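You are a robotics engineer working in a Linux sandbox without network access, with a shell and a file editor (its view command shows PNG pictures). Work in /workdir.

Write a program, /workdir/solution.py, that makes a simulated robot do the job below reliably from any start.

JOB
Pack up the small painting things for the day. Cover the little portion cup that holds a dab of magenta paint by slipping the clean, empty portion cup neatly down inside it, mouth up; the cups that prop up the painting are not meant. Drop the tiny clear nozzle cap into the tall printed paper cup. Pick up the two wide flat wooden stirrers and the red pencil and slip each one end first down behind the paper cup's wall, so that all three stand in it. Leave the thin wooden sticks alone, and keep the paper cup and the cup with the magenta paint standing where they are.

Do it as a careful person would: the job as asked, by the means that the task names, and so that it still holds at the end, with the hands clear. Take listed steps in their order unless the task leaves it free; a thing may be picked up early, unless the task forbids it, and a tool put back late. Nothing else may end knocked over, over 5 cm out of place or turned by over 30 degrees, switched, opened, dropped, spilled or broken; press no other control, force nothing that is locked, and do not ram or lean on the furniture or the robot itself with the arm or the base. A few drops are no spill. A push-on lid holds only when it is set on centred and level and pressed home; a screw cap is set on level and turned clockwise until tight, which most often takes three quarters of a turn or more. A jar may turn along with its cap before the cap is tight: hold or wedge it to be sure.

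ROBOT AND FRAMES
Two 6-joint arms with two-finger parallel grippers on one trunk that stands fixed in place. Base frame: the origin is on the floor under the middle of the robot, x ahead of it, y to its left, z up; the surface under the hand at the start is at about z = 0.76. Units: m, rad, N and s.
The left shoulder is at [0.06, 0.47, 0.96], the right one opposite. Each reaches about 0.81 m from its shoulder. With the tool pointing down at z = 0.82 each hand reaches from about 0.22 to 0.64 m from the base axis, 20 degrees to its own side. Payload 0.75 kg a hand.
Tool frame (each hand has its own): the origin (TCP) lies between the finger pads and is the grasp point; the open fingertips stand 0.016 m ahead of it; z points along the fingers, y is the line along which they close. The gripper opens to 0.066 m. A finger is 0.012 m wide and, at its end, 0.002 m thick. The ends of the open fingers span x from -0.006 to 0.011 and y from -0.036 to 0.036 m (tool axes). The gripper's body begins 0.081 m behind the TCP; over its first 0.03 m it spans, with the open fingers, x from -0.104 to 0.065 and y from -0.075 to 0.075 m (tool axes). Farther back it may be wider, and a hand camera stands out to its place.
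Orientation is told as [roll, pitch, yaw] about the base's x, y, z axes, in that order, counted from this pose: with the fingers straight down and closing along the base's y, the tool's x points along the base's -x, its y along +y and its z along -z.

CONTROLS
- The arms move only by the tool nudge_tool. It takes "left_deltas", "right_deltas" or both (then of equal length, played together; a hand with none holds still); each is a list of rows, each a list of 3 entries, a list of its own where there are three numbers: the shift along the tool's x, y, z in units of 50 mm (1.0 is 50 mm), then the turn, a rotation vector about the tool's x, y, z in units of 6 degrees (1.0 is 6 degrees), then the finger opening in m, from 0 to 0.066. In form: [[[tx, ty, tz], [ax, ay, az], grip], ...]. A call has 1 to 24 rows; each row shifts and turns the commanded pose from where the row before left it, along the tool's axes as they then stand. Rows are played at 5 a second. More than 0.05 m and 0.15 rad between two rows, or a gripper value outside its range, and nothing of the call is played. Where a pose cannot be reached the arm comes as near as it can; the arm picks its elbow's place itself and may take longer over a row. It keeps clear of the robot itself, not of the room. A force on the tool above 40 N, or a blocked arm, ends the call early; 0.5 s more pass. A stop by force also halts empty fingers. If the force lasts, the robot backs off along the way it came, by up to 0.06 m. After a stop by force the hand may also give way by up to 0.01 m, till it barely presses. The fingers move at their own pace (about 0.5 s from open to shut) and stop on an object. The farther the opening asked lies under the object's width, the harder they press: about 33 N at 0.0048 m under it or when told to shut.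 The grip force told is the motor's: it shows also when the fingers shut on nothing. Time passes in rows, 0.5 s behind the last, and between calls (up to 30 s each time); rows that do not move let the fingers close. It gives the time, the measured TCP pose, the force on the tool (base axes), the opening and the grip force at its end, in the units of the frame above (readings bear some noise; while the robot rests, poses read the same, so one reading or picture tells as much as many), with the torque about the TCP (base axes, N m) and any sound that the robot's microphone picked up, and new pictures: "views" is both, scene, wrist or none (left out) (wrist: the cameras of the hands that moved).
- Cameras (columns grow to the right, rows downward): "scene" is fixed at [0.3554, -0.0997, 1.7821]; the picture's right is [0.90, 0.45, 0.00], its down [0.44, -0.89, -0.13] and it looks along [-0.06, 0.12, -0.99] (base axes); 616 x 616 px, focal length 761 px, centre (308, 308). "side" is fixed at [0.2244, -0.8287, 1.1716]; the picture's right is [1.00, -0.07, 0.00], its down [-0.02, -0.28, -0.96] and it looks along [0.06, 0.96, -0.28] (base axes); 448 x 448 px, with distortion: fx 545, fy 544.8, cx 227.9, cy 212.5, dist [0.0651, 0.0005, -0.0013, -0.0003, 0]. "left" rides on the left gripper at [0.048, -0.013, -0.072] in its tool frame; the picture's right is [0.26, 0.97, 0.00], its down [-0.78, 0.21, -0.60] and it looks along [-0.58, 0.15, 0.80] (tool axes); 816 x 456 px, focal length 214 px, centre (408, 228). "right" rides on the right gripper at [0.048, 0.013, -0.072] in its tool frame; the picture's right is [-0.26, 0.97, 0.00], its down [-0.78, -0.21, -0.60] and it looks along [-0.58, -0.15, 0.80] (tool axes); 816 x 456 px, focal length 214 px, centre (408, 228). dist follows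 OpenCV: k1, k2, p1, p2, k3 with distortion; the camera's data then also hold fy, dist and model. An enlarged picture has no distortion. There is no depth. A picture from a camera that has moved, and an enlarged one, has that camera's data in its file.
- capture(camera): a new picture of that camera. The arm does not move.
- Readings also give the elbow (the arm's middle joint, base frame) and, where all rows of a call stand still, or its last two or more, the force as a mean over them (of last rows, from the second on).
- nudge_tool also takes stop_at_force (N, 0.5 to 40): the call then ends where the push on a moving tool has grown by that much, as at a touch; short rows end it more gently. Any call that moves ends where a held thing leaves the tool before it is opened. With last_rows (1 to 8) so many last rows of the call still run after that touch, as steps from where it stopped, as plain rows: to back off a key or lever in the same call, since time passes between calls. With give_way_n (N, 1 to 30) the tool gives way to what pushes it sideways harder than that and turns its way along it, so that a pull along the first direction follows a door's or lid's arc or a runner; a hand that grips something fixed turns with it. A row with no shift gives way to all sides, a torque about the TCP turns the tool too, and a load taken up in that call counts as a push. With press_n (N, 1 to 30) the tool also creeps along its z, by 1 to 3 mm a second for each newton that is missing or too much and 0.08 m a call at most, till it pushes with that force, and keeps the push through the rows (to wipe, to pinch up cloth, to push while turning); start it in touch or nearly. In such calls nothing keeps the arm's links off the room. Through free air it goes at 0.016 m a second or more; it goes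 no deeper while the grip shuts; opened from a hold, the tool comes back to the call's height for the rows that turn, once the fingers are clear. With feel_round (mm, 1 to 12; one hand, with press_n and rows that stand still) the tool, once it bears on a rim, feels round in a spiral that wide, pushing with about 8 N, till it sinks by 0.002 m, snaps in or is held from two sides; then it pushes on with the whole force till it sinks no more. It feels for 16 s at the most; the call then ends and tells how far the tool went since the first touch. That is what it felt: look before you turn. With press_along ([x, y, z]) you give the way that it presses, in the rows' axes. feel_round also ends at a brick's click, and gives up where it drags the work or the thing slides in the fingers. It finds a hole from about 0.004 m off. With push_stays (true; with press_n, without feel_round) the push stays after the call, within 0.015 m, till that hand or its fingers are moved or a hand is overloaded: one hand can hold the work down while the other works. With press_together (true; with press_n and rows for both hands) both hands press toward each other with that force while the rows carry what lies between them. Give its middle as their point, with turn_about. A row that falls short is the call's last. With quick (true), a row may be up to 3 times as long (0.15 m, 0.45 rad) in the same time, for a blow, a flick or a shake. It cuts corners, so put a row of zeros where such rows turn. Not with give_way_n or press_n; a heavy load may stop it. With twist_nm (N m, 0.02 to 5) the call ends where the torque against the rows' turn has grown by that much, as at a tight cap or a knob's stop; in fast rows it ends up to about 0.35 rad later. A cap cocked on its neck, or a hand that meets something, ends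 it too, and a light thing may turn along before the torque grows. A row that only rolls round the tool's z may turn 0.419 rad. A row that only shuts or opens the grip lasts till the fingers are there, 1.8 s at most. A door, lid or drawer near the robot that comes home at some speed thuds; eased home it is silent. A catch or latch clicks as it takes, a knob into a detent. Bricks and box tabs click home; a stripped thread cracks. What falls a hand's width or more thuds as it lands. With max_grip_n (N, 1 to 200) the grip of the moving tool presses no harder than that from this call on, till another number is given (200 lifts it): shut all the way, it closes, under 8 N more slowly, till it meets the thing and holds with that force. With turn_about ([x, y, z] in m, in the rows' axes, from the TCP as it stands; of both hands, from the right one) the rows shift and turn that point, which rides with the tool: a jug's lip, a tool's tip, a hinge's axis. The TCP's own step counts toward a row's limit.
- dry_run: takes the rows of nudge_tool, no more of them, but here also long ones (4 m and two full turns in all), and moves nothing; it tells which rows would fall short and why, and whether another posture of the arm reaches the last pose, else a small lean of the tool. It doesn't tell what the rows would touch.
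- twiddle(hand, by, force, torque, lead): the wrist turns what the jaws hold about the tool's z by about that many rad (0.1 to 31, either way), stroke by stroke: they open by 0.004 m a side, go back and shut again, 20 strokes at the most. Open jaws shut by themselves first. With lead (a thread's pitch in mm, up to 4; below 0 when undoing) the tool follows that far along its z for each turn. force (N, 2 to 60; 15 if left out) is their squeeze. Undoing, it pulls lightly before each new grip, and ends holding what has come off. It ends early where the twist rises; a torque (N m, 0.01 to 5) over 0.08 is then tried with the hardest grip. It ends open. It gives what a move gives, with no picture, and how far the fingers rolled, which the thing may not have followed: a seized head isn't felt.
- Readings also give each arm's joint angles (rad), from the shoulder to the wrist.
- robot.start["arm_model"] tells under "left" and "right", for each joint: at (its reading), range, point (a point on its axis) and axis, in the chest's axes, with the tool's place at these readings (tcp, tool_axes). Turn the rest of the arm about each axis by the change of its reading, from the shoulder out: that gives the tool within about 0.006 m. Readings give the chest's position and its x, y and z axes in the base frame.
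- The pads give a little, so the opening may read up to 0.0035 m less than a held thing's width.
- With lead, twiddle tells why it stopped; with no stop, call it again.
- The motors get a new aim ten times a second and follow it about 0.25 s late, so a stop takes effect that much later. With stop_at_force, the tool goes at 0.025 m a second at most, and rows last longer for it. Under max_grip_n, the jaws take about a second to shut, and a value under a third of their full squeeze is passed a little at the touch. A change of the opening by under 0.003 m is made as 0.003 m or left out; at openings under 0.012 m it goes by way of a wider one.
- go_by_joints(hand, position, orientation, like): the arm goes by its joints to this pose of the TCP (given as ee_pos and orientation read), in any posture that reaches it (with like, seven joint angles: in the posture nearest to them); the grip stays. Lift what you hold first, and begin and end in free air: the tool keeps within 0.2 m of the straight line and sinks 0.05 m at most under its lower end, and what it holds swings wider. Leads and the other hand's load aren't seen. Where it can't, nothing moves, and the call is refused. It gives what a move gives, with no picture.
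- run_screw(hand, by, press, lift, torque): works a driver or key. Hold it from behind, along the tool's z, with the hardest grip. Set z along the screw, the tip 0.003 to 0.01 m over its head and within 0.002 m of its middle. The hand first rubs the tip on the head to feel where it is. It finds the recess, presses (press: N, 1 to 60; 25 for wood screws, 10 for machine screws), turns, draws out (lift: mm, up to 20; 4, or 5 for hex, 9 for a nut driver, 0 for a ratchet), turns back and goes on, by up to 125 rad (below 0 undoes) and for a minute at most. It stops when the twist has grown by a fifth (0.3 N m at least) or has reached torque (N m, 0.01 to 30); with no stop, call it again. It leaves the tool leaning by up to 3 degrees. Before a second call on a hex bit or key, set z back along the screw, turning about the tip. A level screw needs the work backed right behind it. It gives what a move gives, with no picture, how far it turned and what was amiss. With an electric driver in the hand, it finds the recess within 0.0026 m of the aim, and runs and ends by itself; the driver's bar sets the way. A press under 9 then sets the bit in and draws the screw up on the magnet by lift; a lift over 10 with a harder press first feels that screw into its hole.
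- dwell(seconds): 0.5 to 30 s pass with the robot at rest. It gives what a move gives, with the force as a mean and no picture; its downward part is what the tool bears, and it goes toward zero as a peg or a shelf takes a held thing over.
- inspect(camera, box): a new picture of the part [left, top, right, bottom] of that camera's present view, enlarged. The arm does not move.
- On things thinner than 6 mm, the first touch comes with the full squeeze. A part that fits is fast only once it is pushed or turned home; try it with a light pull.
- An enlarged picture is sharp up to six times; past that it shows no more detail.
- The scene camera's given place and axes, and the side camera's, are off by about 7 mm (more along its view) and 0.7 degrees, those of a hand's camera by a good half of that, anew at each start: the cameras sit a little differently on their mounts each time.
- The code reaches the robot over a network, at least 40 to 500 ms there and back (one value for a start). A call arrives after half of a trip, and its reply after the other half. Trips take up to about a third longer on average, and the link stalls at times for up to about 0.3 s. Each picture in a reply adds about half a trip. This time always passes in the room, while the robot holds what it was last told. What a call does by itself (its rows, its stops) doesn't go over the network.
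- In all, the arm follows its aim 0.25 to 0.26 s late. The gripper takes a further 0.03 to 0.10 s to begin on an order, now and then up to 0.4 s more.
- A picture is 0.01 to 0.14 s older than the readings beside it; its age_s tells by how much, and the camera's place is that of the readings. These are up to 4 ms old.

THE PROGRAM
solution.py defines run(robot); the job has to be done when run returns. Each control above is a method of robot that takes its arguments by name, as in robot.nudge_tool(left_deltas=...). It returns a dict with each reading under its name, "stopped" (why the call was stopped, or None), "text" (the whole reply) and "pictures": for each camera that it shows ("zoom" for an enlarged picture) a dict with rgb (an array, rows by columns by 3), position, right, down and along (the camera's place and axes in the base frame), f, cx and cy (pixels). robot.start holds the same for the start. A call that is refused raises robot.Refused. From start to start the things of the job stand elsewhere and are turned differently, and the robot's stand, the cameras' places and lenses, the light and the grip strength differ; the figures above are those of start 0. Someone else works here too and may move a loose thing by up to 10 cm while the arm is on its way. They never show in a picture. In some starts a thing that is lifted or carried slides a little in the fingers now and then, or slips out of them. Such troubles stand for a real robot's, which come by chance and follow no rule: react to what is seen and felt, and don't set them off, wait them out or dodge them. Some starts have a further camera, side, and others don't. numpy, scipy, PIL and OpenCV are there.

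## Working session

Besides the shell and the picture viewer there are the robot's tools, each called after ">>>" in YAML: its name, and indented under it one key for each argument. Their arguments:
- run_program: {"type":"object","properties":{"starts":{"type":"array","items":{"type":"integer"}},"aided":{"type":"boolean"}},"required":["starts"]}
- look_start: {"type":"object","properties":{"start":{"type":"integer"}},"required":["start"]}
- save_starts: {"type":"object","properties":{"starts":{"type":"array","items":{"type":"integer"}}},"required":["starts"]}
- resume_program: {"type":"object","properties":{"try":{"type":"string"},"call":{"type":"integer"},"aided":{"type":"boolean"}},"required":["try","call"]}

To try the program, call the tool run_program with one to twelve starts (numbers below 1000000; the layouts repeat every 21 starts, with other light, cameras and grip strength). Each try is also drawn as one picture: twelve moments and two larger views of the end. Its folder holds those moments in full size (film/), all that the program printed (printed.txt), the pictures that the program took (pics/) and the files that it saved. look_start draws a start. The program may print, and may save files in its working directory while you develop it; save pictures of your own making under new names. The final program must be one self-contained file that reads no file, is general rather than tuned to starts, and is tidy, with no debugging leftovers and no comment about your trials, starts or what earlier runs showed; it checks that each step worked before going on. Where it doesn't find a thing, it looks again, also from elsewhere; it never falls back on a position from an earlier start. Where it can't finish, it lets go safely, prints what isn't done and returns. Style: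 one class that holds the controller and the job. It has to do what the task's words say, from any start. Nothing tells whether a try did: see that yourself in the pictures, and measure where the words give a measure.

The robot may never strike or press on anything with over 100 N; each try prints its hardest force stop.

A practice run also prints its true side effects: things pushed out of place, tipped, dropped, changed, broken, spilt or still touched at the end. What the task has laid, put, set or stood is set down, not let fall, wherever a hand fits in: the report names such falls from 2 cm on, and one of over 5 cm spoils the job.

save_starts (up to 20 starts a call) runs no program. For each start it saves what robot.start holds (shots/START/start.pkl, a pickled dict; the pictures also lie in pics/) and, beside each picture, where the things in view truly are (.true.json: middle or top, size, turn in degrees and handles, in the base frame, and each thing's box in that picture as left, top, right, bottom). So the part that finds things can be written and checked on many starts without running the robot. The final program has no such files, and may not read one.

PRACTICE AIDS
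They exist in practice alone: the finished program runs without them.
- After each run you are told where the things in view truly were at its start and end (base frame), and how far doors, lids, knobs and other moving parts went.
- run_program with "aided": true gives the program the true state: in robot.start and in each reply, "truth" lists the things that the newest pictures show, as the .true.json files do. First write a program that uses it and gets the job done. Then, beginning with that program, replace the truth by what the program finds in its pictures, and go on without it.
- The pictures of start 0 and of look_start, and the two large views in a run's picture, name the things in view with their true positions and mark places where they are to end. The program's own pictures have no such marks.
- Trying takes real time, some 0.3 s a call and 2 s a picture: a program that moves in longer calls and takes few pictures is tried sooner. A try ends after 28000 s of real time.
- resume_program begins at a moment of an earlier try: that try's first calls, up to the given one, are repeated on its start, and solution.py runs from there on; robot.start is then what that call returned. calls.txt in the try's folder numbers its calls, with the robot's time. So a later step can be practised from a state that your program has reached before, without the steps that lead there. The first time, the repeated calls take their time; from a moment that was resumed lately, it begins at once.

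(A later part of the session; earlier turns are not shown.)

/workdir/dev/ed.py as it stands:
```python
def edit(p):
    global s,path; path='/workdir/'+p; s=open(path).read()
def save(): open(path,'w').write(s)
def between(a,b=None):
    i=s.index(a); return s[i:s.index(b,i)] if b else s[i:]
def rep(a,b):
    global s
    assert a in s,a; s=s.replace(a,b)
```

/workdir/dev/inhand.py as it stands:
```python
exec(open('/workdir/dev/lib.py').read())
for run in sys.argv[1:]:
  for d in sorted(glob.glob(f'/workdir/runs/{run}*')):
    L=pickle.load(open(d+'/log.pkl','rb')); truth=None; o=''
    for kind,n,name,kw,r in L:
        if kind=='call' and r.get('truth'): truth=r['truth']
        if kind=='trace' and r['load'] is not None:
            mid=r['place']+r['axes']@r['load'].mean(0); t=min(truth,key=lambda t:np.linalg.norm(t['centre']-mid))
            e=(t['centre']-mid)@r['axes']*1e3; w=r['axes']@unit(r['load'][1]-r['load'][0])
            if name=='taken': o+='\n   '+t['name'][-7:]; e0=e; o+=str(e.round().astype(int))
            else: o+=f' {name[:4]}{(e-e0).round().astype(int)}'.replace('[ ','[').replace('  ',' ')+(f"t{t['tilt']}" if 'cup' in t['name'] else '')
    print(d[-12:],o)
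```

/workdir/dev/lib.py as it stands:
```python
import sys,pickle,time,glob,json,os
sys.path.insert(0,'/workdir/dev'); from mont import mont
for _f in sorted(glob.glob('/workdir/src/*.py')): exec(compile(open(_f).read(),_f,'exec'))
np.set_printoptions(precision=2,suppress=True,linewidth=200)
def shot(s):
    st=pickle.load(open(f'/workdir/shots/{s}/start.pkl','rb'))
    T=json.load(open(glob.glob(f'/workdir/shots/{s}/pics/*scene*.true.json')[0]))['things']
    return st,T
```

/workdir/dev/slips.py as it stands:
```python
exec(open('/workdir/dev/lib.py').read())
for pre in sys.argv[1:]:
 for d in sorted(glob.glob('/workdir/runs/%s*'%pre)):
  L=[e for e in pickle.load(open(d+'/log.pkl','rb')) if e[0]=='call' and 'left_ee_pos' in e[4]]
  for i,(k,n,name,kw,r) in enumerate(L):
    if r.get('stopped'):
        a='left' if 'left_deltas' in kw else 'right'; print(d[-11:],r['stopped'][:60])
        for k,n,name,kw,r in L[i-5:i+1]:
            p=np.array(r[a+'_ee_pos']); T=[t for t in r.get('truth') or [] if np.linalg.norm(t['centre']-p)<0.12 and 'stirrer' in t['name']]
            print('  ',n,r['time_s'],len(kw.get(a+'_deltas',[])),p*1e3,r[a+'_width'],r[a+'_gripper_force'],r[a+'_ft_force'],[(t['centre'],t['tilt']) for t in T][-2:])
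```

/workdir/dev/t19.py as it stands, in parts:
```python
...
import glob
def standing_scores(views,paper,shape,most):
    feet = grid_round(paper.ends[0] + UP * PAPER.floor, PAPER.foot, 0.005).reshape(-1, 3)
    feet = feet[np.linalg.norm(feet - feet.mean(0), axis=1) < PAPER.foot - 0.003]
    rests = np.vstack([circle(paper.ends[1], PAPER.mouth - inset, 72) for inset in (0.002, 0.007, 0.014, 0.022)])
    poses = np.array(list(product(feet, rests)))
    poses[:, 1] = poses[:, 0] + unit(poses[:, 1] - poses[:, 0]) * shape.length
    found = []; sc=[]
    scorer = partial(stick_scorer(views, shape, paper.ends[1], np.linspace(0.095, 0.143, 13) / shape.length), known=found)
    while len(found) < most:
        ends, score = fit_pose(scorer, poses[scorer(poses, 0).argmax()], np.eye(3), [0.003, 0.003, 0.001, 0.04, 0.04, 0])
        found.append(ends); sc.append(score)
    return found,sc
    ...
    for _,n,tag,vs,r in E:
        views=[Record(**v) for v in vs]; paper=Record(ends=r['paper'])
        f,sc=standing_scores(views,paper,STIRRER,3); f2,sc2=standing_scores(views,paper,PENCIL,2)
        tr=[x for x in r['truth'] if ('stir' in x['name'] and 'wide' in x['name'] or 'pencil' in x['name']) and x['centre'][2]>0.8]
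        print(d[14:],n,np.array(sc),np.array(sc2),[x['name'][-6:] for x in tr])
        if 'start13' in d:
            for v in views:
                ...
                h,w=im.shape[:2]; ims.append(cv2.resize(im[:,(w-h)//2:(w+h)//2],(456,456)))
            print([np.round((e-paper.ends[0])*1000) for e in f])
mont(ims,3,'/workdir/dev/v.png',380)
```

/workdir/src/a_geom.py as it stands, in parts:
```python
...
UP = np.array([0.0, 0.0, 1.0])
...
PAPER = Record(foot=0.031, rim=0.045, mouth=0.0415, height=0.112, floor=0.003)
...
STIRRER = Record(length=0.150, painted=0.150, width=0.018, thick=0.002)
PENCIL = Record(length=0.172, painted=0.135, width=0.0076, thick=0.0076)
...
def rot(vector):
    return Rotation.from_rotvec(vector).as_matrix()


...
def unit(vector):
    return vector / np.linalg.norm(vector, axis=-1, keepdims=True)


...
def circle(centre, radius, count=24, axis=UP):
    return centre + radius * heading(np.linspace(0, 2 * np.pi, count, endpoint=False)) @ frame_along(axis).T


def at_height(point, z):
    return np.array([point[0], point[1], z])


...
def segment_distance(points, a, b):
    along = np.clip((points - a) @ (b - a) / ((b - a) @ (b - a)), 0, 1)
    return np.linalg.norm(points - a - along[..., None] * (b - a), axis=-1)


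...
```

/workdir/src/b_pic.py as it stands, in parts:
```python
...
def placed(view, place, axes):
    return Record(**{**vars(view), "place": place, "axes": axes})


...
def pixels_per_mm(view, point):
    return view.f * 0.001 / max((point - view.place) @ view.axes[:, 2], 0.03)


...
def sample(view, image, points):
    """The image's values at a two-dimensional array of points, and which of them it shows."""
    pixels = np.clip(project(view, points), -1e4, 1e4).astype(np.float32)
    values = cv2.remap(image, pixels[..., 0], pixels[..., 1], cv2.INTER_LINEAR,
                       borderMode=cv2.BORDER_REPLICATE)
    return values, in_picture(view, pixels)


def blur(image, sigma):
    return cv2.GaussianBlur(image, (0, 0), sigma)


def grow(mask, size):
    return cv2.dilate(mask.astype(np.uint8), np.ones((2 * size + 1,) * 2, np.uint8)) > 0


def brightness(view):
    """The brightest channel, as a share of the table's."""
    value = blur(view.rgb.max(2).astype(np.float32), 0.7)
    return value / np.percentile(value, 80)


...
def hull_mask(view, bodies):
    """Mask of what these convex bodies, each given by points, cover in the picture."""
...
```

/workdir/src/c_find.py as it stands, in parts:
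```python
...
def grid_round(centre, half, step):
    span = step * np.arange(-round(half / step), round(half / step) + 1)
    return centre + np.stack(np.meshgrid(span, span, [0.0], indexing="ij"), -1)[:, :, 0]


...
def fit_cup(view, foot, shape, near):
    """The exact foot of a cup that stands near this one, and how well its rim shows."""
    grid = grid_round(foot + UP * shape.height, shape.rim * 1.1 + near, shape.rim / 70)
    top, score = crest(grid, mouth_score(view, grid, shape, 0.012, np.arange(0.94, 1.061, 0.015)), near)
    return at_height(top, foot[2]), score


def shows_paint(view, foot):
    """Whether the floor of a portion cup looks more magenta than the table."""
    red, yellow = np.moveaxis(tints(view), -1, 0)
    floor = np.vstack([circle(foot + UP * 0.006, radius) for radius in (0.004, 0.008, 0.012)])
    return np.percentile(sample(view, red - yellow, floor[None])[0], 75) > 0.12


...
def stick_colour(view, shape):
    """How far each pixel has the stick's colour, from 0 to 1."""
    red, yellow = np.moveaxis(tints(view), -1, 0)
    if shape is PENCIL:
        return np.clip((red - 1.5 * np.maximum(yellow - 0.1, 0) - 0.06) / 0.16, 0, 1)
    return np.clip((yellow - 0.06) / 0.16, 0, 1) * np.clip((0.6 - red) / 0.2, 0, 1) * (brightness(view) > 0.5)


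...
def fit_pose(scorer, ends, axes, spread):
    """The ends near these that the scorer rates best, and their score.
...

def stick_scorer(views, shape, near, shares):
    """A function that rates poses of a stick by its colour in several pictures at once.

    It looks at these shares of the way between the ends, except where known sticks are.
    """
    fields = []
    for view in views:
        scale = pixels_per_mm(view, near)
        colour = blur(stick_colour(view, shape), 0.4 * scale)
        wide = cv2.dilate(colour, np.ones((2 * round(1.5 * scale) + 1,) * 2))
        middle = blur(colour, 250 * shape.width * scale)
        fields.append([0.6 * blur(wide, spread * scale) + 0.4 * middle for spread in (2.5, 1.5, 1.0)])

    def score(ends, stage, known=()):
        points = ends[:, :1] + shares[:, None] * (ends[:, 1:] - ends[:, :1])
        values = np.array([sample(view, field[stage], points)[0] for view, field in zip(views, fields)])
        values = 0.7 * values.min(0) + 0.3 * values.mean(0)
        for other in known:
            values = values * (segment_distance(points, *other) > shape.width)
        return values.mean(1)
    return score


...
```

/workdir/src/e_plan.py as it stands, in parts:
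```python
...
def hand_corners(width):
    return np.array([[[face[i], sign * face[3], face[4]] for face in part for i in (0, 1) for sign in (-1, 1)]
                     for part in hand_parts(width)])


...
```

```bash
cd /workdir; python dev/inhand.py 011 012 013 014 2>&1 | cut -c1-150; python dev/slips.py 011 012 013 014 | cut -c1-200
```

```text
s/011_start1 
   zle cap[ 0 -1  0] over[-3 4 2] in[-2 5 1]
   stirrer[-3 -2 -1] lift[0 1 0] over[5 3 -4] in[5 3 -5]
   stirrer[-2 -5  0] lift[0 0 0] over[4 3 -4] in[3 3 -5]
   pencil[-3  3  0] lift[-1 0 0] over[1 -8 -1] in[1 -8 -1]
s/011_start2 
   ion cup[-6 -1  1] lift[0 0 -1]t0 besi[1 0 0]t0 lowe[1 -1 -1]t0 lowe[1 -1 -1]t0
   zle cap[0 5 0] over[-2 1 2] in[-3 0 1]
   stirrer[-1  4  0] lift[0 0 0] over[1 -6 -2] in[0 -6 -4]
   stirrer[ 0 -2  0] lift[0 0 1] over[-1 -1 -1] in[-2 -1 -1]
   pencil[2 5 0] lift[1 0 0] over[3 -6 -3] in[3 -9 -5]
s/011_start3 
   ion cup[-2 -1  0] lift[-1 0 0]t0 besi[1 0 0]t0 lowe[0 -1 0]t0 lowe[-3 0 -2]t10
   zle cap[ 2 -1 -1] over[0 1 1] in[-1 1 1]
   stirrer[ 1  2 -1] lift[0 -1 0] over[0 1 0] in[0 0 1]
   stirrer[ 1 -1  0] lift[0 0 -1] over[-1 -1 0] in[0 -1 0]
   pencil[-3  0  0] lift[1 0 0] over[1 2 -1] in[1 2 0]
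s/011_start4 
   ion cup[-5 -1  1] lift[0 1 0]t0 besi[0 1 0]t1 lowe[0 1 -1]t1 lowe[0 1 0]t0
   zle cap[4 0 0] over[-1 0 0] in[-1 0 0]
   stirrer[-4  1 -1] lift[1 0 0] over[4 4 2] in[4 4 -2]
   stirrer[5 3 1] lift[0 -1 0] over[-4 1 0] in[-5 1 -2]
   pencil[ 6 -2  0] lift[1 1 -1] over[2 4 2] in[3 5 3]
s/011_start6 
   ion cup[-6  5  2] lift[0 -1 0]t0 besi[2 1 0]t1 lowe[1 0 0]t1 lowe[2 0 0]t0
   zle cap[6 3 0] over[0 0 1] in[0 0 1]
   stirrer[8 2 2]
   stirrer[-8 -1 -2] lift[0 -1 1] over[9 9 7] in[7 8 11]
   pencil[ 2 -5  0] lift[0 1 1] over[3 -1 -2] in[4 2 -3]
s/011_start8 
   ion cup[-2  1  1] lift[0 1 0]t0 besi[0 0 -2]t2 lowe[0 0 -3]t2 lowe[0 0 -3]t2
   zle cap[ 1  0 -1] over[0 0 0] in[0 0 1]
   stirrer[ 0 -1  0] lift[0 0 2] over[2 0 4] in[1 -1 -2]
   stirrer[1 4 0]
s/012_start1 
   ion cup[ 3 -2  0] lowe[1 0 -1]t1
   zle cap[-1 -2 -1] over[2 7 0] in[3 8 1]
   stirrer[-3 -4 -1] lift[-1 0 0] over[5 0 -2] in[5 1 -2]
   stirrer[-3 -4 -1] lift[-1 0 -1] over[4 0 -2] in[3 1 -2]
   pencil[-1  3  0] lift[0 1 0] over[0 -6 3] in[-1 -7 4]
s/012_start6 
   ion cup[-6  6  2] lowe[1 0 -1]t3
   stirrer[9 1 2] lift[0 0 1] over[-6 6 -1] in[-6 7 -1]
   stirrer[-8 -2  0] lift[1 0 1] over[9 3 6] in[8 4 7]
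   pencil[ 1 -5  0] lift[1 1 0] over[5 4 6] in[5 4 6]
s/012_start8 
   ion cup[-2  0  1] lowe[1 0 -1]t0
   zle cap[1 0 0] over[0 1 0] in[0 0 0]
   stirrer[0 1 0]
   stirrer[ 0 -1  0] lift[0 0 0] over[0 -1 1] in[ 2  0 -10]
   stirrer[0 0 0] lift[-1 -1 4] over[-2 1 3] in[-1 0 3]
   pencil[7 0 0] lift[-1 0 -1] over[-1 -1 -1] in[-1 0 -1]
s/012_start9 
   ion cup[-4  0  1] lowe[1 1 0]t0
   zle cap[2 1 0] over[1 0 2] in[1 0 1]
   stirrer[-60  -2 -13] lift[0 0 0] over[0 3 2] in[95 3 1]t0
   stirrer[-2 -2  0] lift[0 0 1] over[2 1 2] in[2 0 1]
   pencil[-4  0  0] lift[0 0 0] over[1 -1 2] in[0 0 2]
/013_start10 
   ion cup[-8 -1  3] lowe[2 2 -1]t1
   zle cap[-2  1 -1] in[6 4 1]
   stirrer[5 5 1] lift[0 1 -1] over[-6 -1 2] in[-5 -2 4]
   stirrer[-4 -3  0] lift[0 0 0] over[7 6 3] in[7 6 4]
   pencil[3 2 0] lift[0 0 0] over[4 -5 -4] in[4 -4 -5]
s/013_start9 
   ion cup[-2  1  1] lowe[0 0 1]t0
   zle cap[ 2  0 -1] in[1 0 2]
   stirrer[-1 -1  0] lift[0 0 0] over[1 2 1] in[1 2 0]
   stirrer[-1 -1  0] lift[0 -1 0] over[1 1 2] in[2 2 2]
   pencil[-4  1  0] lift[-1 0 0] over[0 -1 2] in[0 -2 1]
/014_start11 
   ion cup[3 4 0] lowe[-1 -1 1]t1
   zle cap[ 7 -2  0] in[-2 -1 2]
   stirrer[ 3 -4  0] lift[-1 0 0] over[-2 10 -4] in[-2 11 -4]
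   stirrer[-1  5  0] lift[0 -1 0] over[0 2 4] in[1 2 5]
   pencil[10  7  2] lift[0 0 0] over[-4 -1 1] in[-6 -2 1]
/014_start12 
   ion cup[-6  1  1] lowe[2 1 0]t0
   zle cap[ 3  2 -1] in[0 2 1]
   stirrer[7 3 0] lift[-1 0 0] over[-6 1 3] in[-6 1 3]
   stirrer[-5 -4 -1] lift[0 0 1] over[4 0 5] in[4 1 5]
   pencil[2 4 0] lift[0 0 -1] over[4 -8 4] in[4 -8 5]
/014_start13 
   ion cup[-2 -1  1] lowe[0 0 -1]t1
   zle cap[ 0  0 -1] in[1 2 -1]
   stirrer[0 0 0] lift[-1 0 3] over[-1 -2 5] in[-1 -1 4]
   pencil[5 1 1] lift[1 0 -1] over[3 0 0] over[0 0 5] over[-1 1 0] in[-1 2 0]
/014_start15 
   ion cup[-1 -1  1] lowe[2 0 -2]t1
   zle cap[ 0  0 -1] in[0 -1 -1]
   stirrer[-1 -1  0] lift[1 0 0] over[3 -1 0] in[3 0 -1]
   stirrer[-1 -2  0] lift[0 0 0] over[3 0 0] in[2 1 0]
   pencil[ 8 -1  1] lift[0 0 0] over[0 1 -2] in[-1 0 -2]
/014_start16 
   ion cup[2 8 0] lowe[0 0 1]t1
   zle cap[-8  1 -1] in[1 0 0]
   stirrer[-6  1 -1] lift[1 0 1] over[7 0 11] in[8 2 8]
   stirrer[7 0 2] lift[0 0 0] over[-3 7 -3] in[-5 6 -4]
   pencil[ 7 11  0] lift[0 -1 0] over[-10 -5 13] over[-7 -7 5] in[-8 -6 5]
/014_start17 
   ion cup[-5 -5  1] lowe[2 0 0]t0
   zle cap[ 7 -2  0] in[-8 -5 1]
   stirrer[-2  4  0] lift[0 0 0] over[ 1 -10  5] in[1 -9 6]
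   stirrer[ 5 -3  0] lift[1 0 0] over[-2 7 6] over[-4 1 2] over[-5 -2 -3] in[-6 -5 -8]
   pencil[ 1 -5  0] lift[0 0 0] over[4 0 -4] in[4 -3 -2]
/011_start6 stopped in row 9 (left hand): the held thing left the tool; 
   98 196.4 6 [362.5 130.5 778.7] 0.0348 0.1 [1.9, -3.6, 7.6] [([0.43, 0.136, 0.761], 0), ([0.39, 0.07, 0.761], 0)]
   99 197.4 2 [362.5 130.4 778.6] 0.0348 0.1 [0.7, -2.9, 11.3] [([0.43, 0.136, 0.761], 0), ([0.39, 0.07, 0.761], 0)]
   100 198.2 1 [362.5 130.4 778.6] 0.0348 1.0 [0.2, -2.5, 7.2] [([0.43, 0.136, 0.761], 0), ([0.39, 0.07, 0.761], 0)]
   101 200.2 3 [362.6 131.6 778.6] 0.0172 16.6 [-3.2, 4.9, 5.0] [([0.43, 0.136, 0.761], 0), ([0.39, 0.07, 0.761], 0)]
   103 202.2 6 [362.9 132.1 797.2] 0.0172 16.6 [0.3, 0.9, -9.8] [([0.43, 0.137, 0.776], 2), ([0.39, 0.07, 0.761], 0)]
   104 205.4 9 [362.2 133.  866.5] 0.0 0.2 [-1.6, 2.9, -0.6] [([0.41, 0.14, 0.761], 0)]
/011_start8 stopped in row 5 (left hand): the held thing left the tool; 
   136 263.5 6 [506.2 174.9 775.8] 0.0337 0.1 [2.3, -1.6, 9.3] [([0.448, 0.19, 0.761], 0)]
   137 264.6 2 [506.3 174.8 775.7] 0.0338 0.2 [3.3, -1.7, 11.3] [([0.448, 0.19, 0.761], 0)]
   138 265.5 1 [506.3 174.8 775.7] 0.0338 0.3 [2.1, -1.1, 8.9] [([0.448, 0.19, 0.761], 0)]
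   139 267.5 3 [507.  177.6 775.7] 0.0172 16.1 [-6.1, 6.3, 8.6] [([0.448, 0.194, 0.761], 0)]
   141 269.6 6 [505.1 176.6 792.5] 0.0172 15.8 [5.5, -2.4, -8.5] [([0.446, 0.193, 0.778], 1)]
   142 271.7 9 [504.4 176.9 824.6] 0.0 2.5 [-7.0, 3.8, -0.6] [([0.447, 0.194, 0.761], 0)]
/012_start8 stopped in row 5 (left hand): the held thing left the tool; 
   128 241.3 6 [451.2 121.4 775.7] 0.0346 0.0 [-11.1, 7.5, 6.4] [([0.448, 0.19, 0.761], 0), ([0.39, 0.12, 0.761], 0)]
   129 242.4 2 [451.3 121.2 775.6] 0.0343 0.1 [-6.5, 5.9, 9.6] [([0.448, 0.19, 0.761], 0), ([0.39, 0.12, 0.761], 0)]
   130 243.3 1 [451.3 121.3 775.6] 0.0344 0.1 [-10.4, 7.0, 5.7] [([0.448, 0.19, 0.761], 0), ([0.39, 0.12, 0.761], 0)]
   131 245.6 3 [452.1 120.8 775.5] 0.0172 15.9 [10.3, -10.1, 7.7] [([0.448, 0.19, 0.761], 0), ([0.39, 0.121, 0.761], 0)]
   133 247.7 6 [451.2 123.  791.2] 0.0172 16.3 [-0.4, 0.0, -9.3] [([0.448, 0.19, 0.761], 0), ([0.389, 0.123, 0.777], 1)]
   134 249.8 9 [450.6 124.2 831.7] 0.0001 0.1 [4.2, -3.0, 0.6] [([0.448, 0.19, 0.761], 0), ([0.392, 0.125, 0.761], 0)]
```

```bash
cd /workdir; cat > /tmp/e.py <<'E'
exec(open('/workdir/dev/ed.py').read())
edit('src/c_find.py')
rep(between('def stick_scorer'),'''def stick_scorer(views, shape, near, shares, hand=()):
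    """A function that rates poses of a stick by its colour in several pictures at once.

    It looks at these shares of the way between the ends, but for what the hand's parts hide.
    The colour counts for nothing where known sticks are.
    """
    fields = []
    for view in views:
        scale = pixels_per_mm(view, near)
        hidden = grow(hull_mask(view, hand), round(5 * scale)) & grow(brightness(view) < 0.45, round(scale))
        shown = np.float32(~hidden)
        colour = blur(stick_colour(view, shape), 0.4 * scale)
        wide = cv2.dilate(colour, np.ones((2 * round(1.5 * scale) + 1,) * 2))
        *softened, middle = (blur(image * shown, spread * scale) / (blur(shown, spread * scale) + 1e-3) for image, spread
                             in ((wide, 2.5), (wide, 1.5), (wide, 1.0), (colour, 250 * shape.width)))
        fields.append([np.dstack([(0.6 * soft + 0.4 * middle) * shown, shown]) for soft in softened])

    def score(ends, stage, known=()):
        points = ends[:, :1] + shares[:, None] * (ends[:, 1:] - ends[:, :1])
        values = np.array([sample(view, field[stage], points)[0] for view, field in zip(views, fields)])
        for other in known:
            values[..., 0] *= segment_distance(points, *other) > shape.width
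        values = (values[..., 0].sum(-1) + 0.2) / (values[..., 1].sum(-1) + 0.4)
        return 0.7 * values.min(0) + 0.3 * values.mean(0)
    return score


def find_standing(views, paper, shape, expected, most):
    """The ends, foot first, of the sticks of this shape that stand in the paper cup.

    Those beyond the expected number have to show more clearly.
    """
    feet = grid_round(paper.ends[0] + UP * PAPER.floor, PAPER.foot, 0.005).reshape(-1, 3)
    feet = feet[np.linalg.norm(feet - feet.mean(0), axis=1) < PAPER.foot - 0.003]
    rests = np.vstack([circle(paper.ends[1], PAPER.mouth - inset, 72) for inset in (0.002, 0.007, 0.014, 0.022)])
    poses = np.array(list(product(feet, rests)))
    poses[:, 1] = poses[:, 0] + unit(poses[:, 1] - poses[:, 0]) * shape.length
    found = []
    scorer = partial(stick_scorer(views, shape, paper.ends[1], np.linspace(0.095, 0.143, 13) / shape.length), known=found)
    while len(found) < most:
        ends, score = fit_pose(scorer, poses[scorer(poses, 0).argmax()], np.eye(3), [0.003, 0.003, 0.001, 0.04, 0.04, 0])
        if score < (0.25 if len(found) < expected else 0.6):
            break
        found.append(ends)
    return found


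''')
save()
E
python /tmp/e.py; cat > dev/t20.py <<'E'
exec(open('/workdir/dev/lib.py').read())
rng=np.random.default_rng(1); rows=[]
for pre in sys.argv[1:]:
 for d in sorted(glob.glob('/workdir/runs/%s*'%pre)):
  for kind,n,tag,vs,r in pickle.load(open(d+'/log.pkl','rb')):
    if kind!='held' or not r['truth']: continue
    views=[Record(**v) for v in vs]; shape=PENCIL if r['name']=='pencil' else STIRRER
    place,axes=r['place'],r['axes']; ends=place+r['load']@axes.T
    shares = np.linspace(0.02 if shape is PENCIL else 0.005, shape.length - 0.03, 20) / shape.length
    sc=stick_scorer(views, shape, ends.mean(0), shares, place+hand_corners(shape.width)@axes.T)
    tp=[t for t in r['truth'] if t['name']=='paper cup'][0]; off=at_height(r['paper'][0]-tp['centre'],0)
    T=[t for t in r['truth'] if t['name']==r['name'] and t['centre'][2]>0.9]
    if not T: continue
    T=T[0]; c=np.array(T['centre'])+off; o=''
    for k,a in enumerate([0,0.1,-0.1]):
        e=ends[0]+(ends-ends[0])@rot(axes[:,1]*a).T
        found, score = fit_pose(sc, e[::-1], axes,[0.003, 0.002, 0.003, 0.015, 0.1, 0.015])
        if k==0: f0=found
        o+=f" | {sc(e[None,::-1],2)[0]:.2f}>{score:.2f} mid {np.hypot(*(e.mean(0)-c)[:2])*1e3:2.0f}>{np.hypot(*(found.mean(0)-c)[:2])*1e3:2.0f} tip {np.hypot(*(found[0]-(e[1] if k==0 else f0[0]))[:2])*1e3:2.0f}"
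    print(d[-2:],n,r['name'][-6:],o)
E
python dev/t20.py 013 014
```

```text
10 166 tirrer  | 0.93>0.94 mid  3> 2 tip  3 | 0.83>0.94 mid  5> 1 tip  2 | 0.63>0.94 mid 10> 2 tip  2
10 213 tirrer  | 0.93>0.95 mid  2> 1 tip  5 | 0.89>0.95 mid  6> 2 tip  1 | 0.66>0.95 mid  9> 1 tip  1
10 259 pencil  | 0.54>0.58 mid  1> 3 tip  6 | 0.44>0.58 mid  8> 5 tip  4 | 0.22>0.57 mid  9> 1 tip  4
t9 140 tirrer  | 0.96>0.96 mid  1> 3 tip  4 | 0.96>0.97 mid  8> 7 tip  8 | 0.90>0.96 mid  6> 1 tip  5
t9 177 tirrer  | 0.89>0.91 mid  1> 3 tip  4 | 0.65>0.91 mid  8> 3 tip  1 | 0.45>0.90 mid  6> 2 tip  1
t9 214 pencil  | 0.92>0.94 mid  1> 1 tip  1 | 0.19>0.94 mid 10> 1 tip  1 | 0.42>0.94 mid  8> 1 tip  1
11 115 tirrer  | 0.90>0.93 mid  1> 3 tip  3 | 0.87>0.92 mid  8> 6 tip  8 | 0.79>0.93 mid  7> 2 tip  3
11 151 tirrer  | 0.78>0.79 mid  2> 1 tip  1 | 0.34>0.79 mid  8> 1 tip  1 | 0.16>0.80 mid  8> 1 tip  0
11 188 pencil  | 0.95>0.96 mid  1> 2 tip  1 | 0.14>0.96 mid  9> 2 tip  0 | 0.12>0.96 mid  8> 2 tip  0
12 109 tirrer  | 0.83>0.84 mid  0> 1 tip  1 | 0.35>0.83 mid  8> 1 tip  1 | 0.43>0.84 mid  7> 1 tip  1
12 151 tirrer  | 0.84>0.85 mid  0> 0 tip  0 | 0.35>0.85 mid  7> 0 tip  0 | 0.34>0.85 mid  8> 1 tip  1
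12 191 pencil  | 0.95>0.95 mid  1> 1 tip  1 | 0.27>0.95 mid  9> 1 tip  1 | 0.25>0.95 mid  8> 1 tip  1
13 125 tirrer  | 0.95>0.96 mid  2> 2 tip  0 | 0.91>0.95 mid  9> 4 tip  4 | 0.85>0.95 mid  6> 0 tip  4
13 162 pencil  | 0.56>0.73 mid  2> 2 tip  5 | 0.61>0.73 mid  9> 2 tip  0 | 0.44>0.73 mid  8> 2 tip  0
13 167 pencil  | 0.32>0.87 mid  6> 1 tip  8 | 0.16>0.87 mid 15> 1 tip  0 | 0.59>0.86 mid  3> 1 tip  0
13 171 pencil  | 0.88>0.88 mid  1> 1 tip  1 | 0.18>0.88 mid  9> 1 tip  1 | 0.26>0.88 mid  8> 1 tip  0
15 132 tirrer  | 0.91>0.91 mid  1> 1 tip  1 | 0.47>0.91 mid  8> 1 tip  1 | 0.61>0.91 mid  7> 1 tip  1
15 174 tirrer  | 0.95>0.96 mid  1> 1 tip  3 | 0.92>0.96 mid  7> 2 tip  3 | 0.81>0.96 mid  8> 1 tip  2
15 210 pencil  | 0.89>0.94 mid  1> 1 tip  3 | 0.30>0.94 mid  7> 1 tip  1 | 0.12>0.94 mid 10> 1 tip  1
16 130 tirrer  | 0.24>0.72 mid  1> 2 tip  5 | 0.12>0.72 mid  9> 2 tip  0 | 0.48>0.72 mid  6> 2 tip  0
16 166 tirrer  | 0.80>0.81 mid  2> 1 tip  2 | 0.30>0.81 mid  6> 1 tip  0 | 0.25>0.81 mid  9> 1 tip  1
16 206 pencil  | 0.08>0.91 mid  7> 1 tip  9 | 0.02>0.91 mid 15> 1 tip  1 | 0.79>0.90 mid  4> 1 tip  1
16 210 pencil  | 0.90>0.92 mid  2> 1 tip  5 | 0.18>0.93 mid  7> 1 tip  1 | 0.33>0.92 mid 10> 1 tip  1
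17 118 tirrer  | 0.93>0.94 mid  1> 2 tip  2 | 0.85>0.94 mid  8> 4 tip  4 | 0.72>0.94 mid  7> 2 tip  1
17 173 tirrer  | 0.84>0.86 mid  0> 2 tip  4 | 0.74>0.86 mid  8> 1 tip  3 | 0.85>0.86 mid  7> 6 tip  7
17 178 tirrer  | 0.88>0.89 mid  7> 7 tip  2 | 0.88>0.88 mid 13>13 tip 13 | 0.81>0.88 mid  6> 6 tip  4
17 182 tirrer  | 0.87>0.90 mid 13>11 tip  4 | 0.86>0.90 mid 19>12 tip  3 | 0.76>0.91 mid 10>10 tip  2
17 224 pencil  | 0.92>0.96 mid  3> 2 tip  2 | 0.20>0.96 mid  8> 2 tip  0 | 0.09>0.96 mid 10> 2 tip  0
```

```bash
cd /workdir; cat > /tmp/e.py <<'E'
exec(open('/workdir/dev/ed.py').read())
edit('src/c_find.py')
rep(between('    def score(ends, stage, known=()):','def find_standing'),'''    def score(ends, stage, known=()):
        free, way = ends[:, :1], ends[:, 1:] - ends[:, :1]
        points = free + shares[:, None] * way
        unknown = np.prod([segment_distance(points, *other) > shape.width for other in known], 0)
        values = []
        for view, field in zip(views, fields):
            ray = unit(free - view.place)
            beyond = free + unit(np.cross(ray, np.cross(ray, way))) * (shape.thick / 2 + 0.004)
            colour, shown = np.moveaxis(sample(view, field[stage], np.hstack([points, beyond]))[0], -1, 0)
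            values.append(((colour[:, :-1] * unknown).sum(1) + 0.2) / (shown[:, :-1].sum(1) + 0.4) - KB * colour[:, -1])
        return 0.7 * np.min(values, 0) + 0.3 * np.mean(values, 0)
    return score


KB = 0.25
''')
save()
E
python /tmp/e.py; python dev/t20.py 013 014
```

```text
10 166 tirrer  | 0.92>0.93 mid  3> 3 tip  1 | 0.74>0.93 mid  5> 3 tip  0 | 0.63>0.93 mid 10> 3 tip  0
10 213 tirrer  | 0.91>0.92 mid  2> 2 tip  1 | 0.75>0.92 mid  6> 2 tip  0 | 0.66>0.92 mid  9> 2 tip  0
10 259 pencil  | 0.51>0.55 mid  1> 1 tip  3 | 0.42>0.56 mid  8> 7 tip 17 | 0.22>0.55 mid  9> 2 tip  3
t9 140 tirrer  | 0.94>0.95 mid  1> 0 tip  3 | 0.78>0.95 mid  8> 1 tip  2 | 0.69>0.95 mid  6> 1 tip  3
t9 177 tirrer  | 0.79>0.90 mid  1> 3 tip  6 | 0.62>0.90 mid  8> 3 tip  0 | 0.45>0.90 mid  6> 3 tip  0
t9 214 pencil  | 0.91>0.94 mid  1> 1 tip  2 | 0.15>0.94 mid 10> 1 tip  1 | 0.42>0.93 mid  8> 1 tip  1
11 115 tirrer  | 0.90>0.92 mid  1> 3 tip  2 | 0.81>0.92 mid  8> 4 tip  3 | 0.78>0.93 mid  7> 2 tip  2
11 151 tirrer  | 0.74>0.76 mid  2> 1 tip  1 | 0.33>0.76 mid  8> 1 tip  0 | -0.02>0.76 mid  8> 1 tip  1
11 188 pencil  | 0.82>0.95 mid  1> 2 tip  2 | 0.14>0.95 mid  9> 2 tip  0 | 0.11>0.95 mid  8> 2 tip  0
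12 109 tirrer  | 0.73>0.81 mid  0> 1 tip  2 | 0.32>0.81 mid  8> 1 tip  0 | 0.43>0.81 mid  7> 0 tip  0
12 151 tirrer  | 0.79>0.84 mid  0> 0 tip  1 | 0.35>0.84 mid  7> 0 tip  0 | 0.34>0.84 mid  8> 0 tip  0
12 191 pencil  | 0.94>0.94 mid  1> 1 tip  1 | 0.27>0.94 mid  9> 1 tip  0 | 0.25>0.94 mid  8> 1 tip  0
13 125 tirrer  | 0.79>0.94 mid  2> 2 tip  7 | 0.75>0.94 mid  9> 2 tip  0 | 0.85>0.94 mid  6> 2 tip  0
13 162 pencil  | 0.53>0.72 mid  2> 1 tip  3 | 0.58>0.72 mid  9> 2 tip  1 | 0.35>0.72 mid  8> 2 tip  0
13 167 pencil  | 0.29>0.86 mid  6> 1 tip  9 | 0.13>0.86 mid 15> 1 tip  0 | 0.59>0.86 mid  3> 1 tip  0
13 171 pencil  | 0.86>0.87 mid  1> 1 tip  0 | 0.14>0.87 mid  9> 1 tip  0 | 0.26>0.87 mid  8> 1 tip  0
15 132 tirrer  | 0.78>0.88 mid  1> 1 tip  3 | 0.43>0.88 mid  8> 1 tip  0 | 0.61>0.88 mid  7> 1 tip  0
15 174 tirrer  | 0.87>0.92 mid  1> 3 tip  5 | 0.71>0.92 mid  7> 3 tip  1 | 0.80>0.92 mid  8> 3 tip  0
15 210 pencil  | 0.81>0.92 mid  1> 2 tip  3 | 0.30>0.92 mid  7> 2 tip  0 | 0.12>0.92 mid 10> 2 tip  0
16 130 tirrer  | 0.21>0.70 mid  1> 2 tip  5 | 0.12>0.70 mid  9> 2 tip  0 | 0.47>0.70 mid  6> 2 tip  0
16 166 tirrer  | 0.65>0.79 mid  2> 1 tip  4 | 0.29>0.79 mid  6> 0 tip  0 | 0.25>0.79 mid  9> 1 tip  0
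16 206 pencil  | 0.08>0.91 mid  7> 1 tip  9 | 0.01>0.91 mid 15> 1 tip  0 | 0.78>0.90 mid  4> 1 tip  1
16 210 pencil  | 0.90>0.92 mid  2> 0 tip  4 | 0.17>0.92 mid  7> 0 tip  0 | 0.33>0.92 mid 10> 0 tip  0
17 118 tirrer  | 0.93>0.93 mid  1> 1 tip  1 | 0.82>0.93 mid  8> 2 tip  2 | 0.61>0.93 mid  7> 1 tip  1
17 173 tirrer  | 0.84>0.86 mid  0> 2 tip  3 | 0.74>0.85 mid  8> 1 tip  4 | 0.76>0.86 mid  7> 2 tip  1
17 178 tirrer  | 0.88>0.88 mid  7> 7 tip  2 | 0.88>0.88 mid 13>12 tip 11 | 0.79>0.88 mid  6> 6 tip  3
17 182 tirrer  | 0.87>0.90 mid 13>11 tip  4 | 0.86>0.90 mid 19>12 tip  3 | 0.76>0.91 mid 10>10 tip  2
17 224 pencil  | 0.77>0.95 mid  3> 1 tip  4 | 0.20>0.95 mid  8> 1 tip  0 | 0.08>0.95 mid 10> 0 tip  1
```

```bash
cd /workdir; cat > /tmp/e.py <<'E'
exec(open('/workdir/dev/ed.py').read())
edit('src/c_find.py')
rep(' - KB * colour[:, -1])',' - 0.2 * colour[:, -1])')
rep('KB = 0.25\n','')
rep('''    It looks at these shares of the way between the ends, but for what the hand's parts hide.
    The colour counts for nothing where known sticks are.
''','''    The colour has to show at these shares of the way from the first end, and not beyond that end.
    What the hand's parts hide is left out, and what belongs to known sticks counts for nothing.
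''')
rep(between('def find_standing'),'''def find_standing(views, paper, shape, expected, most):
    """The ends, top first, of the sticks of this shape that stand in the paper cup.

    Those beyond the expected number have to show more clearly.
    """
    feet = grid_round(paper.ends[0] + UP * PAPER.floor, PAPER.foot, 0.005).reshape(-1, 3)
    feet = feet[np.linalg.norm(feet - feet.mean(0), axis=1) < PAPER.foot - 0.003]
    rests = np.vstack([circle(paper.ends[1], PAPER.mouth - inset, 72) for inset in (0.002, 0.007, 0.014, 0.022)])
    poses = np.array(list(product(rests, feet)))
    poses[:, 0] = poses[:, 1] + unit(poses[:, 0] - poses[:, 1]) * shape.length
    found = []
    scorer = partial(stick_scorer(views, shape, paper.ends[1], 1 - np.linspace(0.095, 0.143, 13) / shape.length), known=found)
    while len(found) < most:
        ends, score = fit_pose(scorer, poses[scorer(poses, 0).argmax()], np.eye(3), [0.004, 0.004, 0.002, 0.03, 0.03, 0])
        if score < (0.25 if len(found) < expected else 0.6):
            break
        found.append(ends)
    return found


''')
save()
edit('dev/t19.py')
rep(between('def standing_scores','ims=[]'),'''SC=[]
_fp=fit_pose
def fit_pose(*a):
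    r=_fp(*a); SC.append(r[1]); return r[0],1
def standing_scores(views,paper,shape,most):
    SC.clear(); f=find_standing(views,paper,shape,0,most); return f,list(SC)
''')
rep("""        print(d[14:],n,np.array(sc),np.array(sc2),[x['name'][-6:] for x in tr])""","""        tp=[t for t in r['truth'] if t['name']=='paper cup'][0]; off=at_height(r['paper'][0]-tp['centre'],0)
        print(d[-2:],n,np.array(sc),np.array(sc2),[(x['name'][-3:],int(min(np.linalg.norm(e.mean(0)-off-x['centre']) for e in (f2[:1] if 'pen' in x['name'] else f[:2]))*1e3)) for x in tr])""")
rep("if 'start13' in d:","if 'start13' in d or n in (206,239):")
rep("            print([np.round((e-paper.ends[0])*1000) for e in f])\n","")
save()
E
python /tmp/e.py; python dev/t19.py
```

```text
10 140 [0.04 0.04 0.03] [0.03 0.04] []
10 182 [0.88 0.21 0.17] [0.04 0.04] [('rer', 4)]
10 227 [0.87 0.8  0.21] [0.05 0.04] [('rer', 5), ('rer', 6)]
10 272 [0.87 0.56 0.34] [0.86 0.3 ] [('rer', 2), ('rer', 6), ('cil', 4)]
t9 154 [0.73 0.55 0.11] [0.03 0.02] [('rer', 7)]
t9 192 [0.75 0.73 0.51] [0.03 0.03] [('rer', 1), ('rer', 10)]
t9 229 [0.75 0.72 0.21] [0.82 0.44] [('rer', 1), ('rer', 10), ('cil', 2)]
11 129 [0.68 0.24 0.11] [0.03 0.02] [('rer', 7)]
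11 166 [0.72 0.75 0.24] [0.03 0.02] [('rer', 12), ('rer', 3)]
11 202 [0.74 0.75 0.23] [0.82 0.67] [('rer', 11), ('rer', 2), ('cil', 3)]
12 124 [0.75 0.13 0.14] [0.06 0.04] [('rer', 2)]
12 167 [0.74 0.48 0.25] [0.06 0.04] [('rer', 2), ('rer', 19)]
12 206 [0.75 0.42 0.31] [0.82 0.35] [('rer', 2), ('rer', 7), ('cil', 2)]
13 139 [0.69 0.59 0.21] [0.02 0.02] [('rer', 4)]
13 185 [0.7  0.52 0.2 ] [0.76 0.35] [('rer', 3), ('cil', 5)]
15 146 [0.74 0.31 0.26] [0.03 0.02] [('rer', 4)]
15 188 [0.82 0.72 0.43] [0.03 0.03] [('rer', 3), ('rer', 3)]
15 224 [0.77 0.68 0.38] [0.8  0.49] [('rer', 8), ('rer', 3), ('cil', 4)]
16 144 [0.79 0.11 0.08] [0.02 0.02] [('rer', 2)]
16 180 [0.78 0.72 0.16] [0.02 0.03] [('rer', 5), ('rer', 2)]
16 224 [0.71 0.68 0.37] [0.61 0.32] [('rer', 3), ('rer', 1), ('cil', 2)]
17 132 [0.65 0.15 0.09] [0.02 0.02] [('rer', 4)]
17 148 [0.65 0.15 0.09] [0.02 0.02] [('rer', 4)]
17 196 [0.64 0.45 0.4 ] [0.02 0.02] [('rer', 4), ('rer', 9)]
17 239 [0.61 0.46 0.25] [0.87 0.79] [('rer', 4), ('rer', 2), ('cil', 3)]
```

View /workdir/dev/v.png

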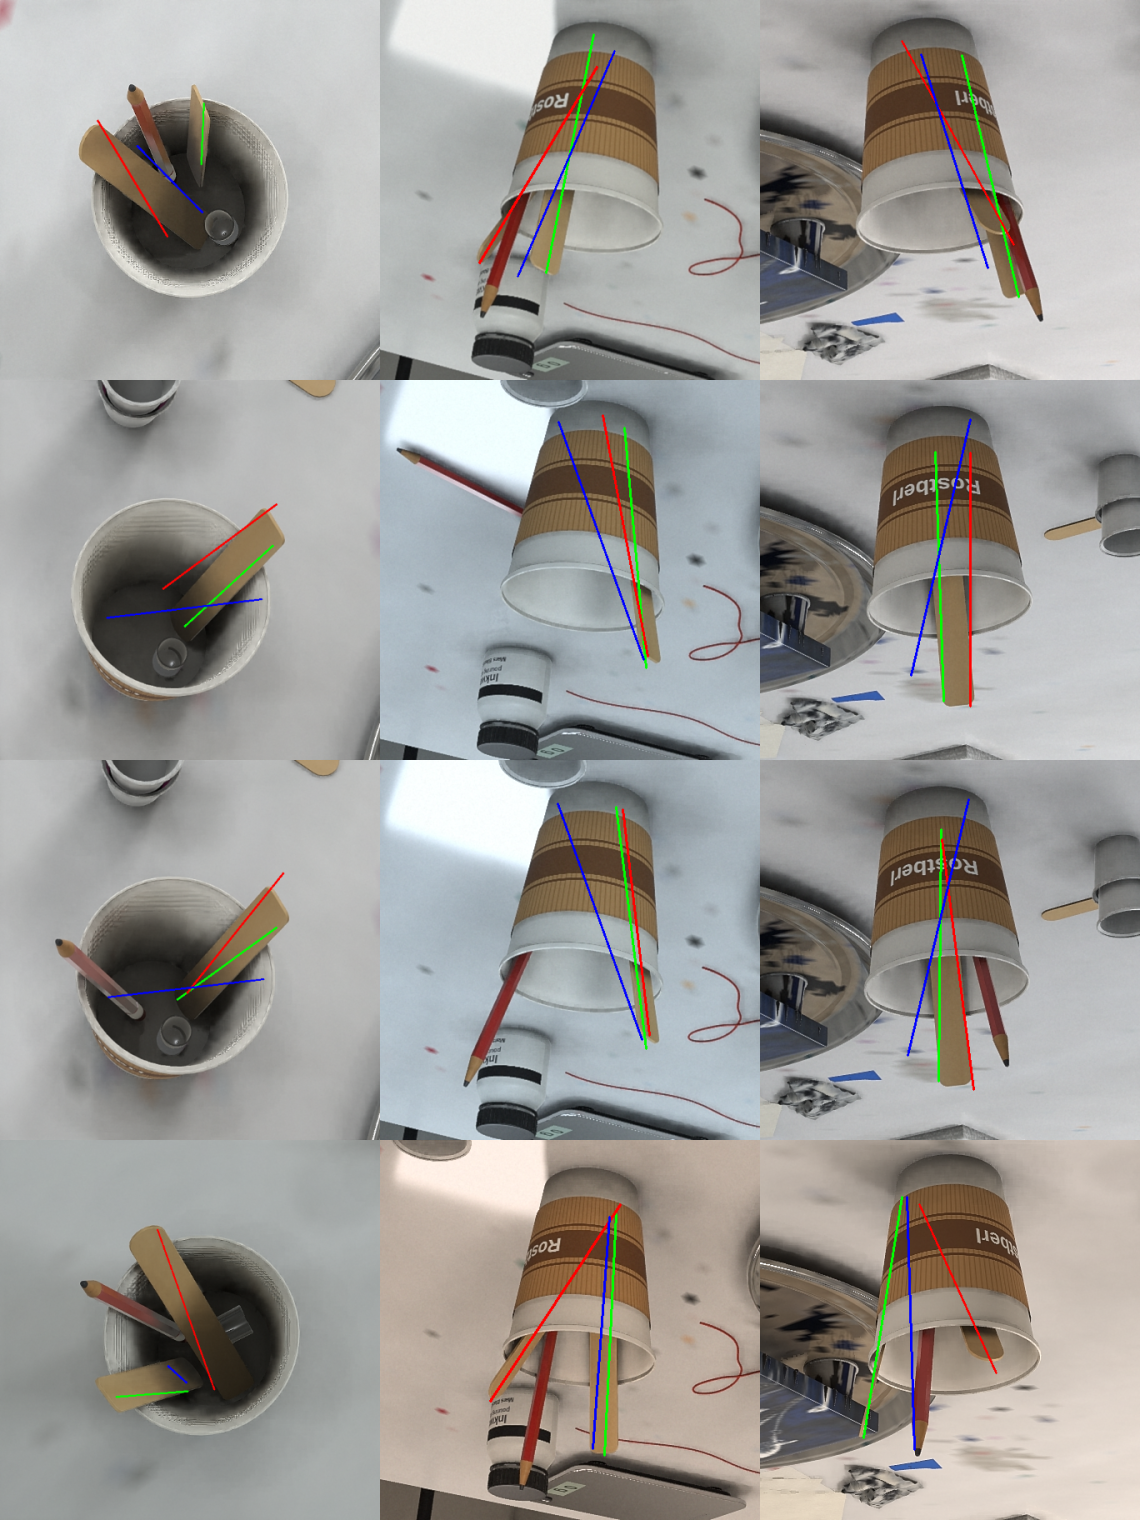

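```bash
cd /workdir; cat > /tmp/e.py <<'E'
exec(open('/workdir/dev/ed.py').read())
edit('src/c_find.py')
rep('def shows_paint(','''def aligned(view, paper):
    """The view, shifted so that it shows the paper cup's rim just where that is known to be."""
    foot, score = fit_cup(view, paper.ends[0], PAPER, 0.008)
    return placed(view, view.place + paper.ends[0] - foot, view.axes) if score > 0.3 else view


def shows_paint(''')
save()
edit('dev/t19.py')
rep("paper=Record(ends=r['paper'])\n","paper=Record(ends=r['paper'])\n        al=[fit_cup(v,paper.ends[0],PAPER,0.008) for v in views]; print('   ',*[f'{s:.2f}{((f-paper.ends[0])*1e3)[:2].round()}' for f,s in al],end=' '); views=[aligned(v,paper) for v in views]\n")
save()
E
python /tmp/e.py; python dev/t19.py
```

```text
    0.86[-1. -1.] 0.74[-5. -1.] 0.88[-0.  2.] 10 140 [0.04 0.03 0.03] [0.03 0.03] []
    0.80[-0. -0.] 0.77[-3.  0.] 0.84[2. 4.] 10 182 [0.89 0.2  0.15] [0.04 0.04] [('rer', 4)]
    0.81[-0.  1.] 0.75[-3.  3.] 0.74[2. 4.] 10 227 [0.89 0.82 0.2 ] [0.04 0.04] [('rer', 4), ('rer', 4)]
    0.77[0. 0.] 0.65[-1. -1.] 0.82[1. 3.] 10 272 [0.88 0.66 0.38] [0.84 0.32] [('rer', 3), ('rer', 9), ('cil', 5)]
    0.73[0. 0.] 0.80[ 1. -1.] 0.85[0. 1.] t9 154 [0.73 0.38 0.11] [0.03 0.02] [('rer', 2)]
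    0.70[-0.  0.] 0.68[ 0. -0.] 0.79[-1.  2.] t9 192 [0.76 0.73 0.19] [0.03 0.03] [('rer', 1), ('rer', 9)]
    0.68[ 0. -0.] 0.65[ 0. -2.] 0.79[-0.  0.] t9 229 [0.75 0.73 0.21] [0.82 0.42] [('rer', 1), ('rer', 9), ('cil', 1)]
    0.84[0. 0.] 0.79[0. 0.] 0.83[0. 2.] 11 129 [0.7  0.28 0.12] [0.03 0.02] [('rer', 8)]
    0.86[-0.  0.] 0.70[-0.  2.] 0.79[-0.  2.] 11 166 [0.71 0.75 0.25] [0.03 0.02] [('rer', 13), ('rer', 3)]
    0.80[-0. -0.] 0.68[-3.  4.] 0.74[-1. -0.] 11 202 [0.71 0.74 0.24] [0.82 0.47] [('rer', 13), ('rer', 2), ('cil', 2)]
    0.84[ 0. -0.] 0.82[ 1. -4.] 0.82[-1. -2.] 12 124 [0.79 0.16 0.14] [0.06 0.04] [('rer', 4)]
    0.78[ 0. -0.] 0.76[ 1. -5.] 0.81[-0. -2.] 12 167 [0.79 0.47 0.26] [0.06 0.04] [('rer', 3), ('rer', 18)]
    0.71[ 0. -0.] 0.75[-0. -1.] 0.82[2. 2.] 12 206 [0.78 0.43 0.29] [0.82 0.28] [('rer', 3), ('rer', 8), ('cil', 3)]
    0.79[-1. -2.] 0.80[-0. -2.] 0.83[2. 5.] 13 139 [0.71 0.6  0.21] [0.02 0.02] [('rer', 3)]
    0.78[0. 0.] 0.79[ 1. -1.] 0.78[3. 5.] 13 185 [0.72 0.54 0.17] [0.8 0.4] [('rer', 5), ('cil', 5)]
    0.87[ 1. -1.] 0.78[-3.  3.] 0.79[-2. -3.] 15 146 [0.73 0.31 0.25] [0.03 0.02] [('rer', 4)]
    0.79[ 1. -1.] 0.46[-2.  7.] 0.79[-1. -3.] 15 188 [0.78 0.71 0.31] [0.03 0.03] [('rer', 4), ('rer', 4)]
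    0.74[ 1. -2.] 0.70[-1. -0.] 0.70[-3. -2.] 15 224 [0.76 0.67 0.32] [0.81 0.73] [('rer', 2), ('rer', 3), ('cil', 3)]
    0.80[ 0. -0.] 0.21[-4.  6.] 0.81[4. 1.] 16 144 [0.8  0.11 0.09] [0.03 0.03] [('rer', 3)]
    0.77[-0. -0.] 0.74[-1.  3.] 0.79[5. 2.] 16 180 [0.8  0.73 0.15] [0.03 0.02] [('rer', 2), ('rer', 2)]
    0.76[-0. -0.] 0.75[-1.  1.] 0.80[6. 4.] 16 224 [0.74 0.68 0.36] [0.67 0.55] [('rer', 3), ('rer', 1), ('cil', 2)]
    0.73[ 0. -0.] 0.77[ 0. -0.] 0.91[0. 1.] 17 132 [0.65 0.17 0.09] [0.02 0.02] [('rer', 4)]
    0.75[ 0. -0.] 0.77[ 0. -0.] 0.91[0. 1.] 17 148 [0.65 0.17 0.09] [0.02 0.02] [('rer', 4)]
    0.71[-0. -0.] 0.75[ 3. -6.] 0.89[0. 1.] 17 196 [0.65 0.46 0.35] [0.02 0.02] [('rer', 4), ('rer', 10)]
    0.64[-0. -0.] 0.68[-2.  4.] 0.83[-2. -0.] 17 239 [0.63 0.45 0.27] [0.83 0.64] [('rer', 4), ('rer', 4), ('cil', 3)]
```

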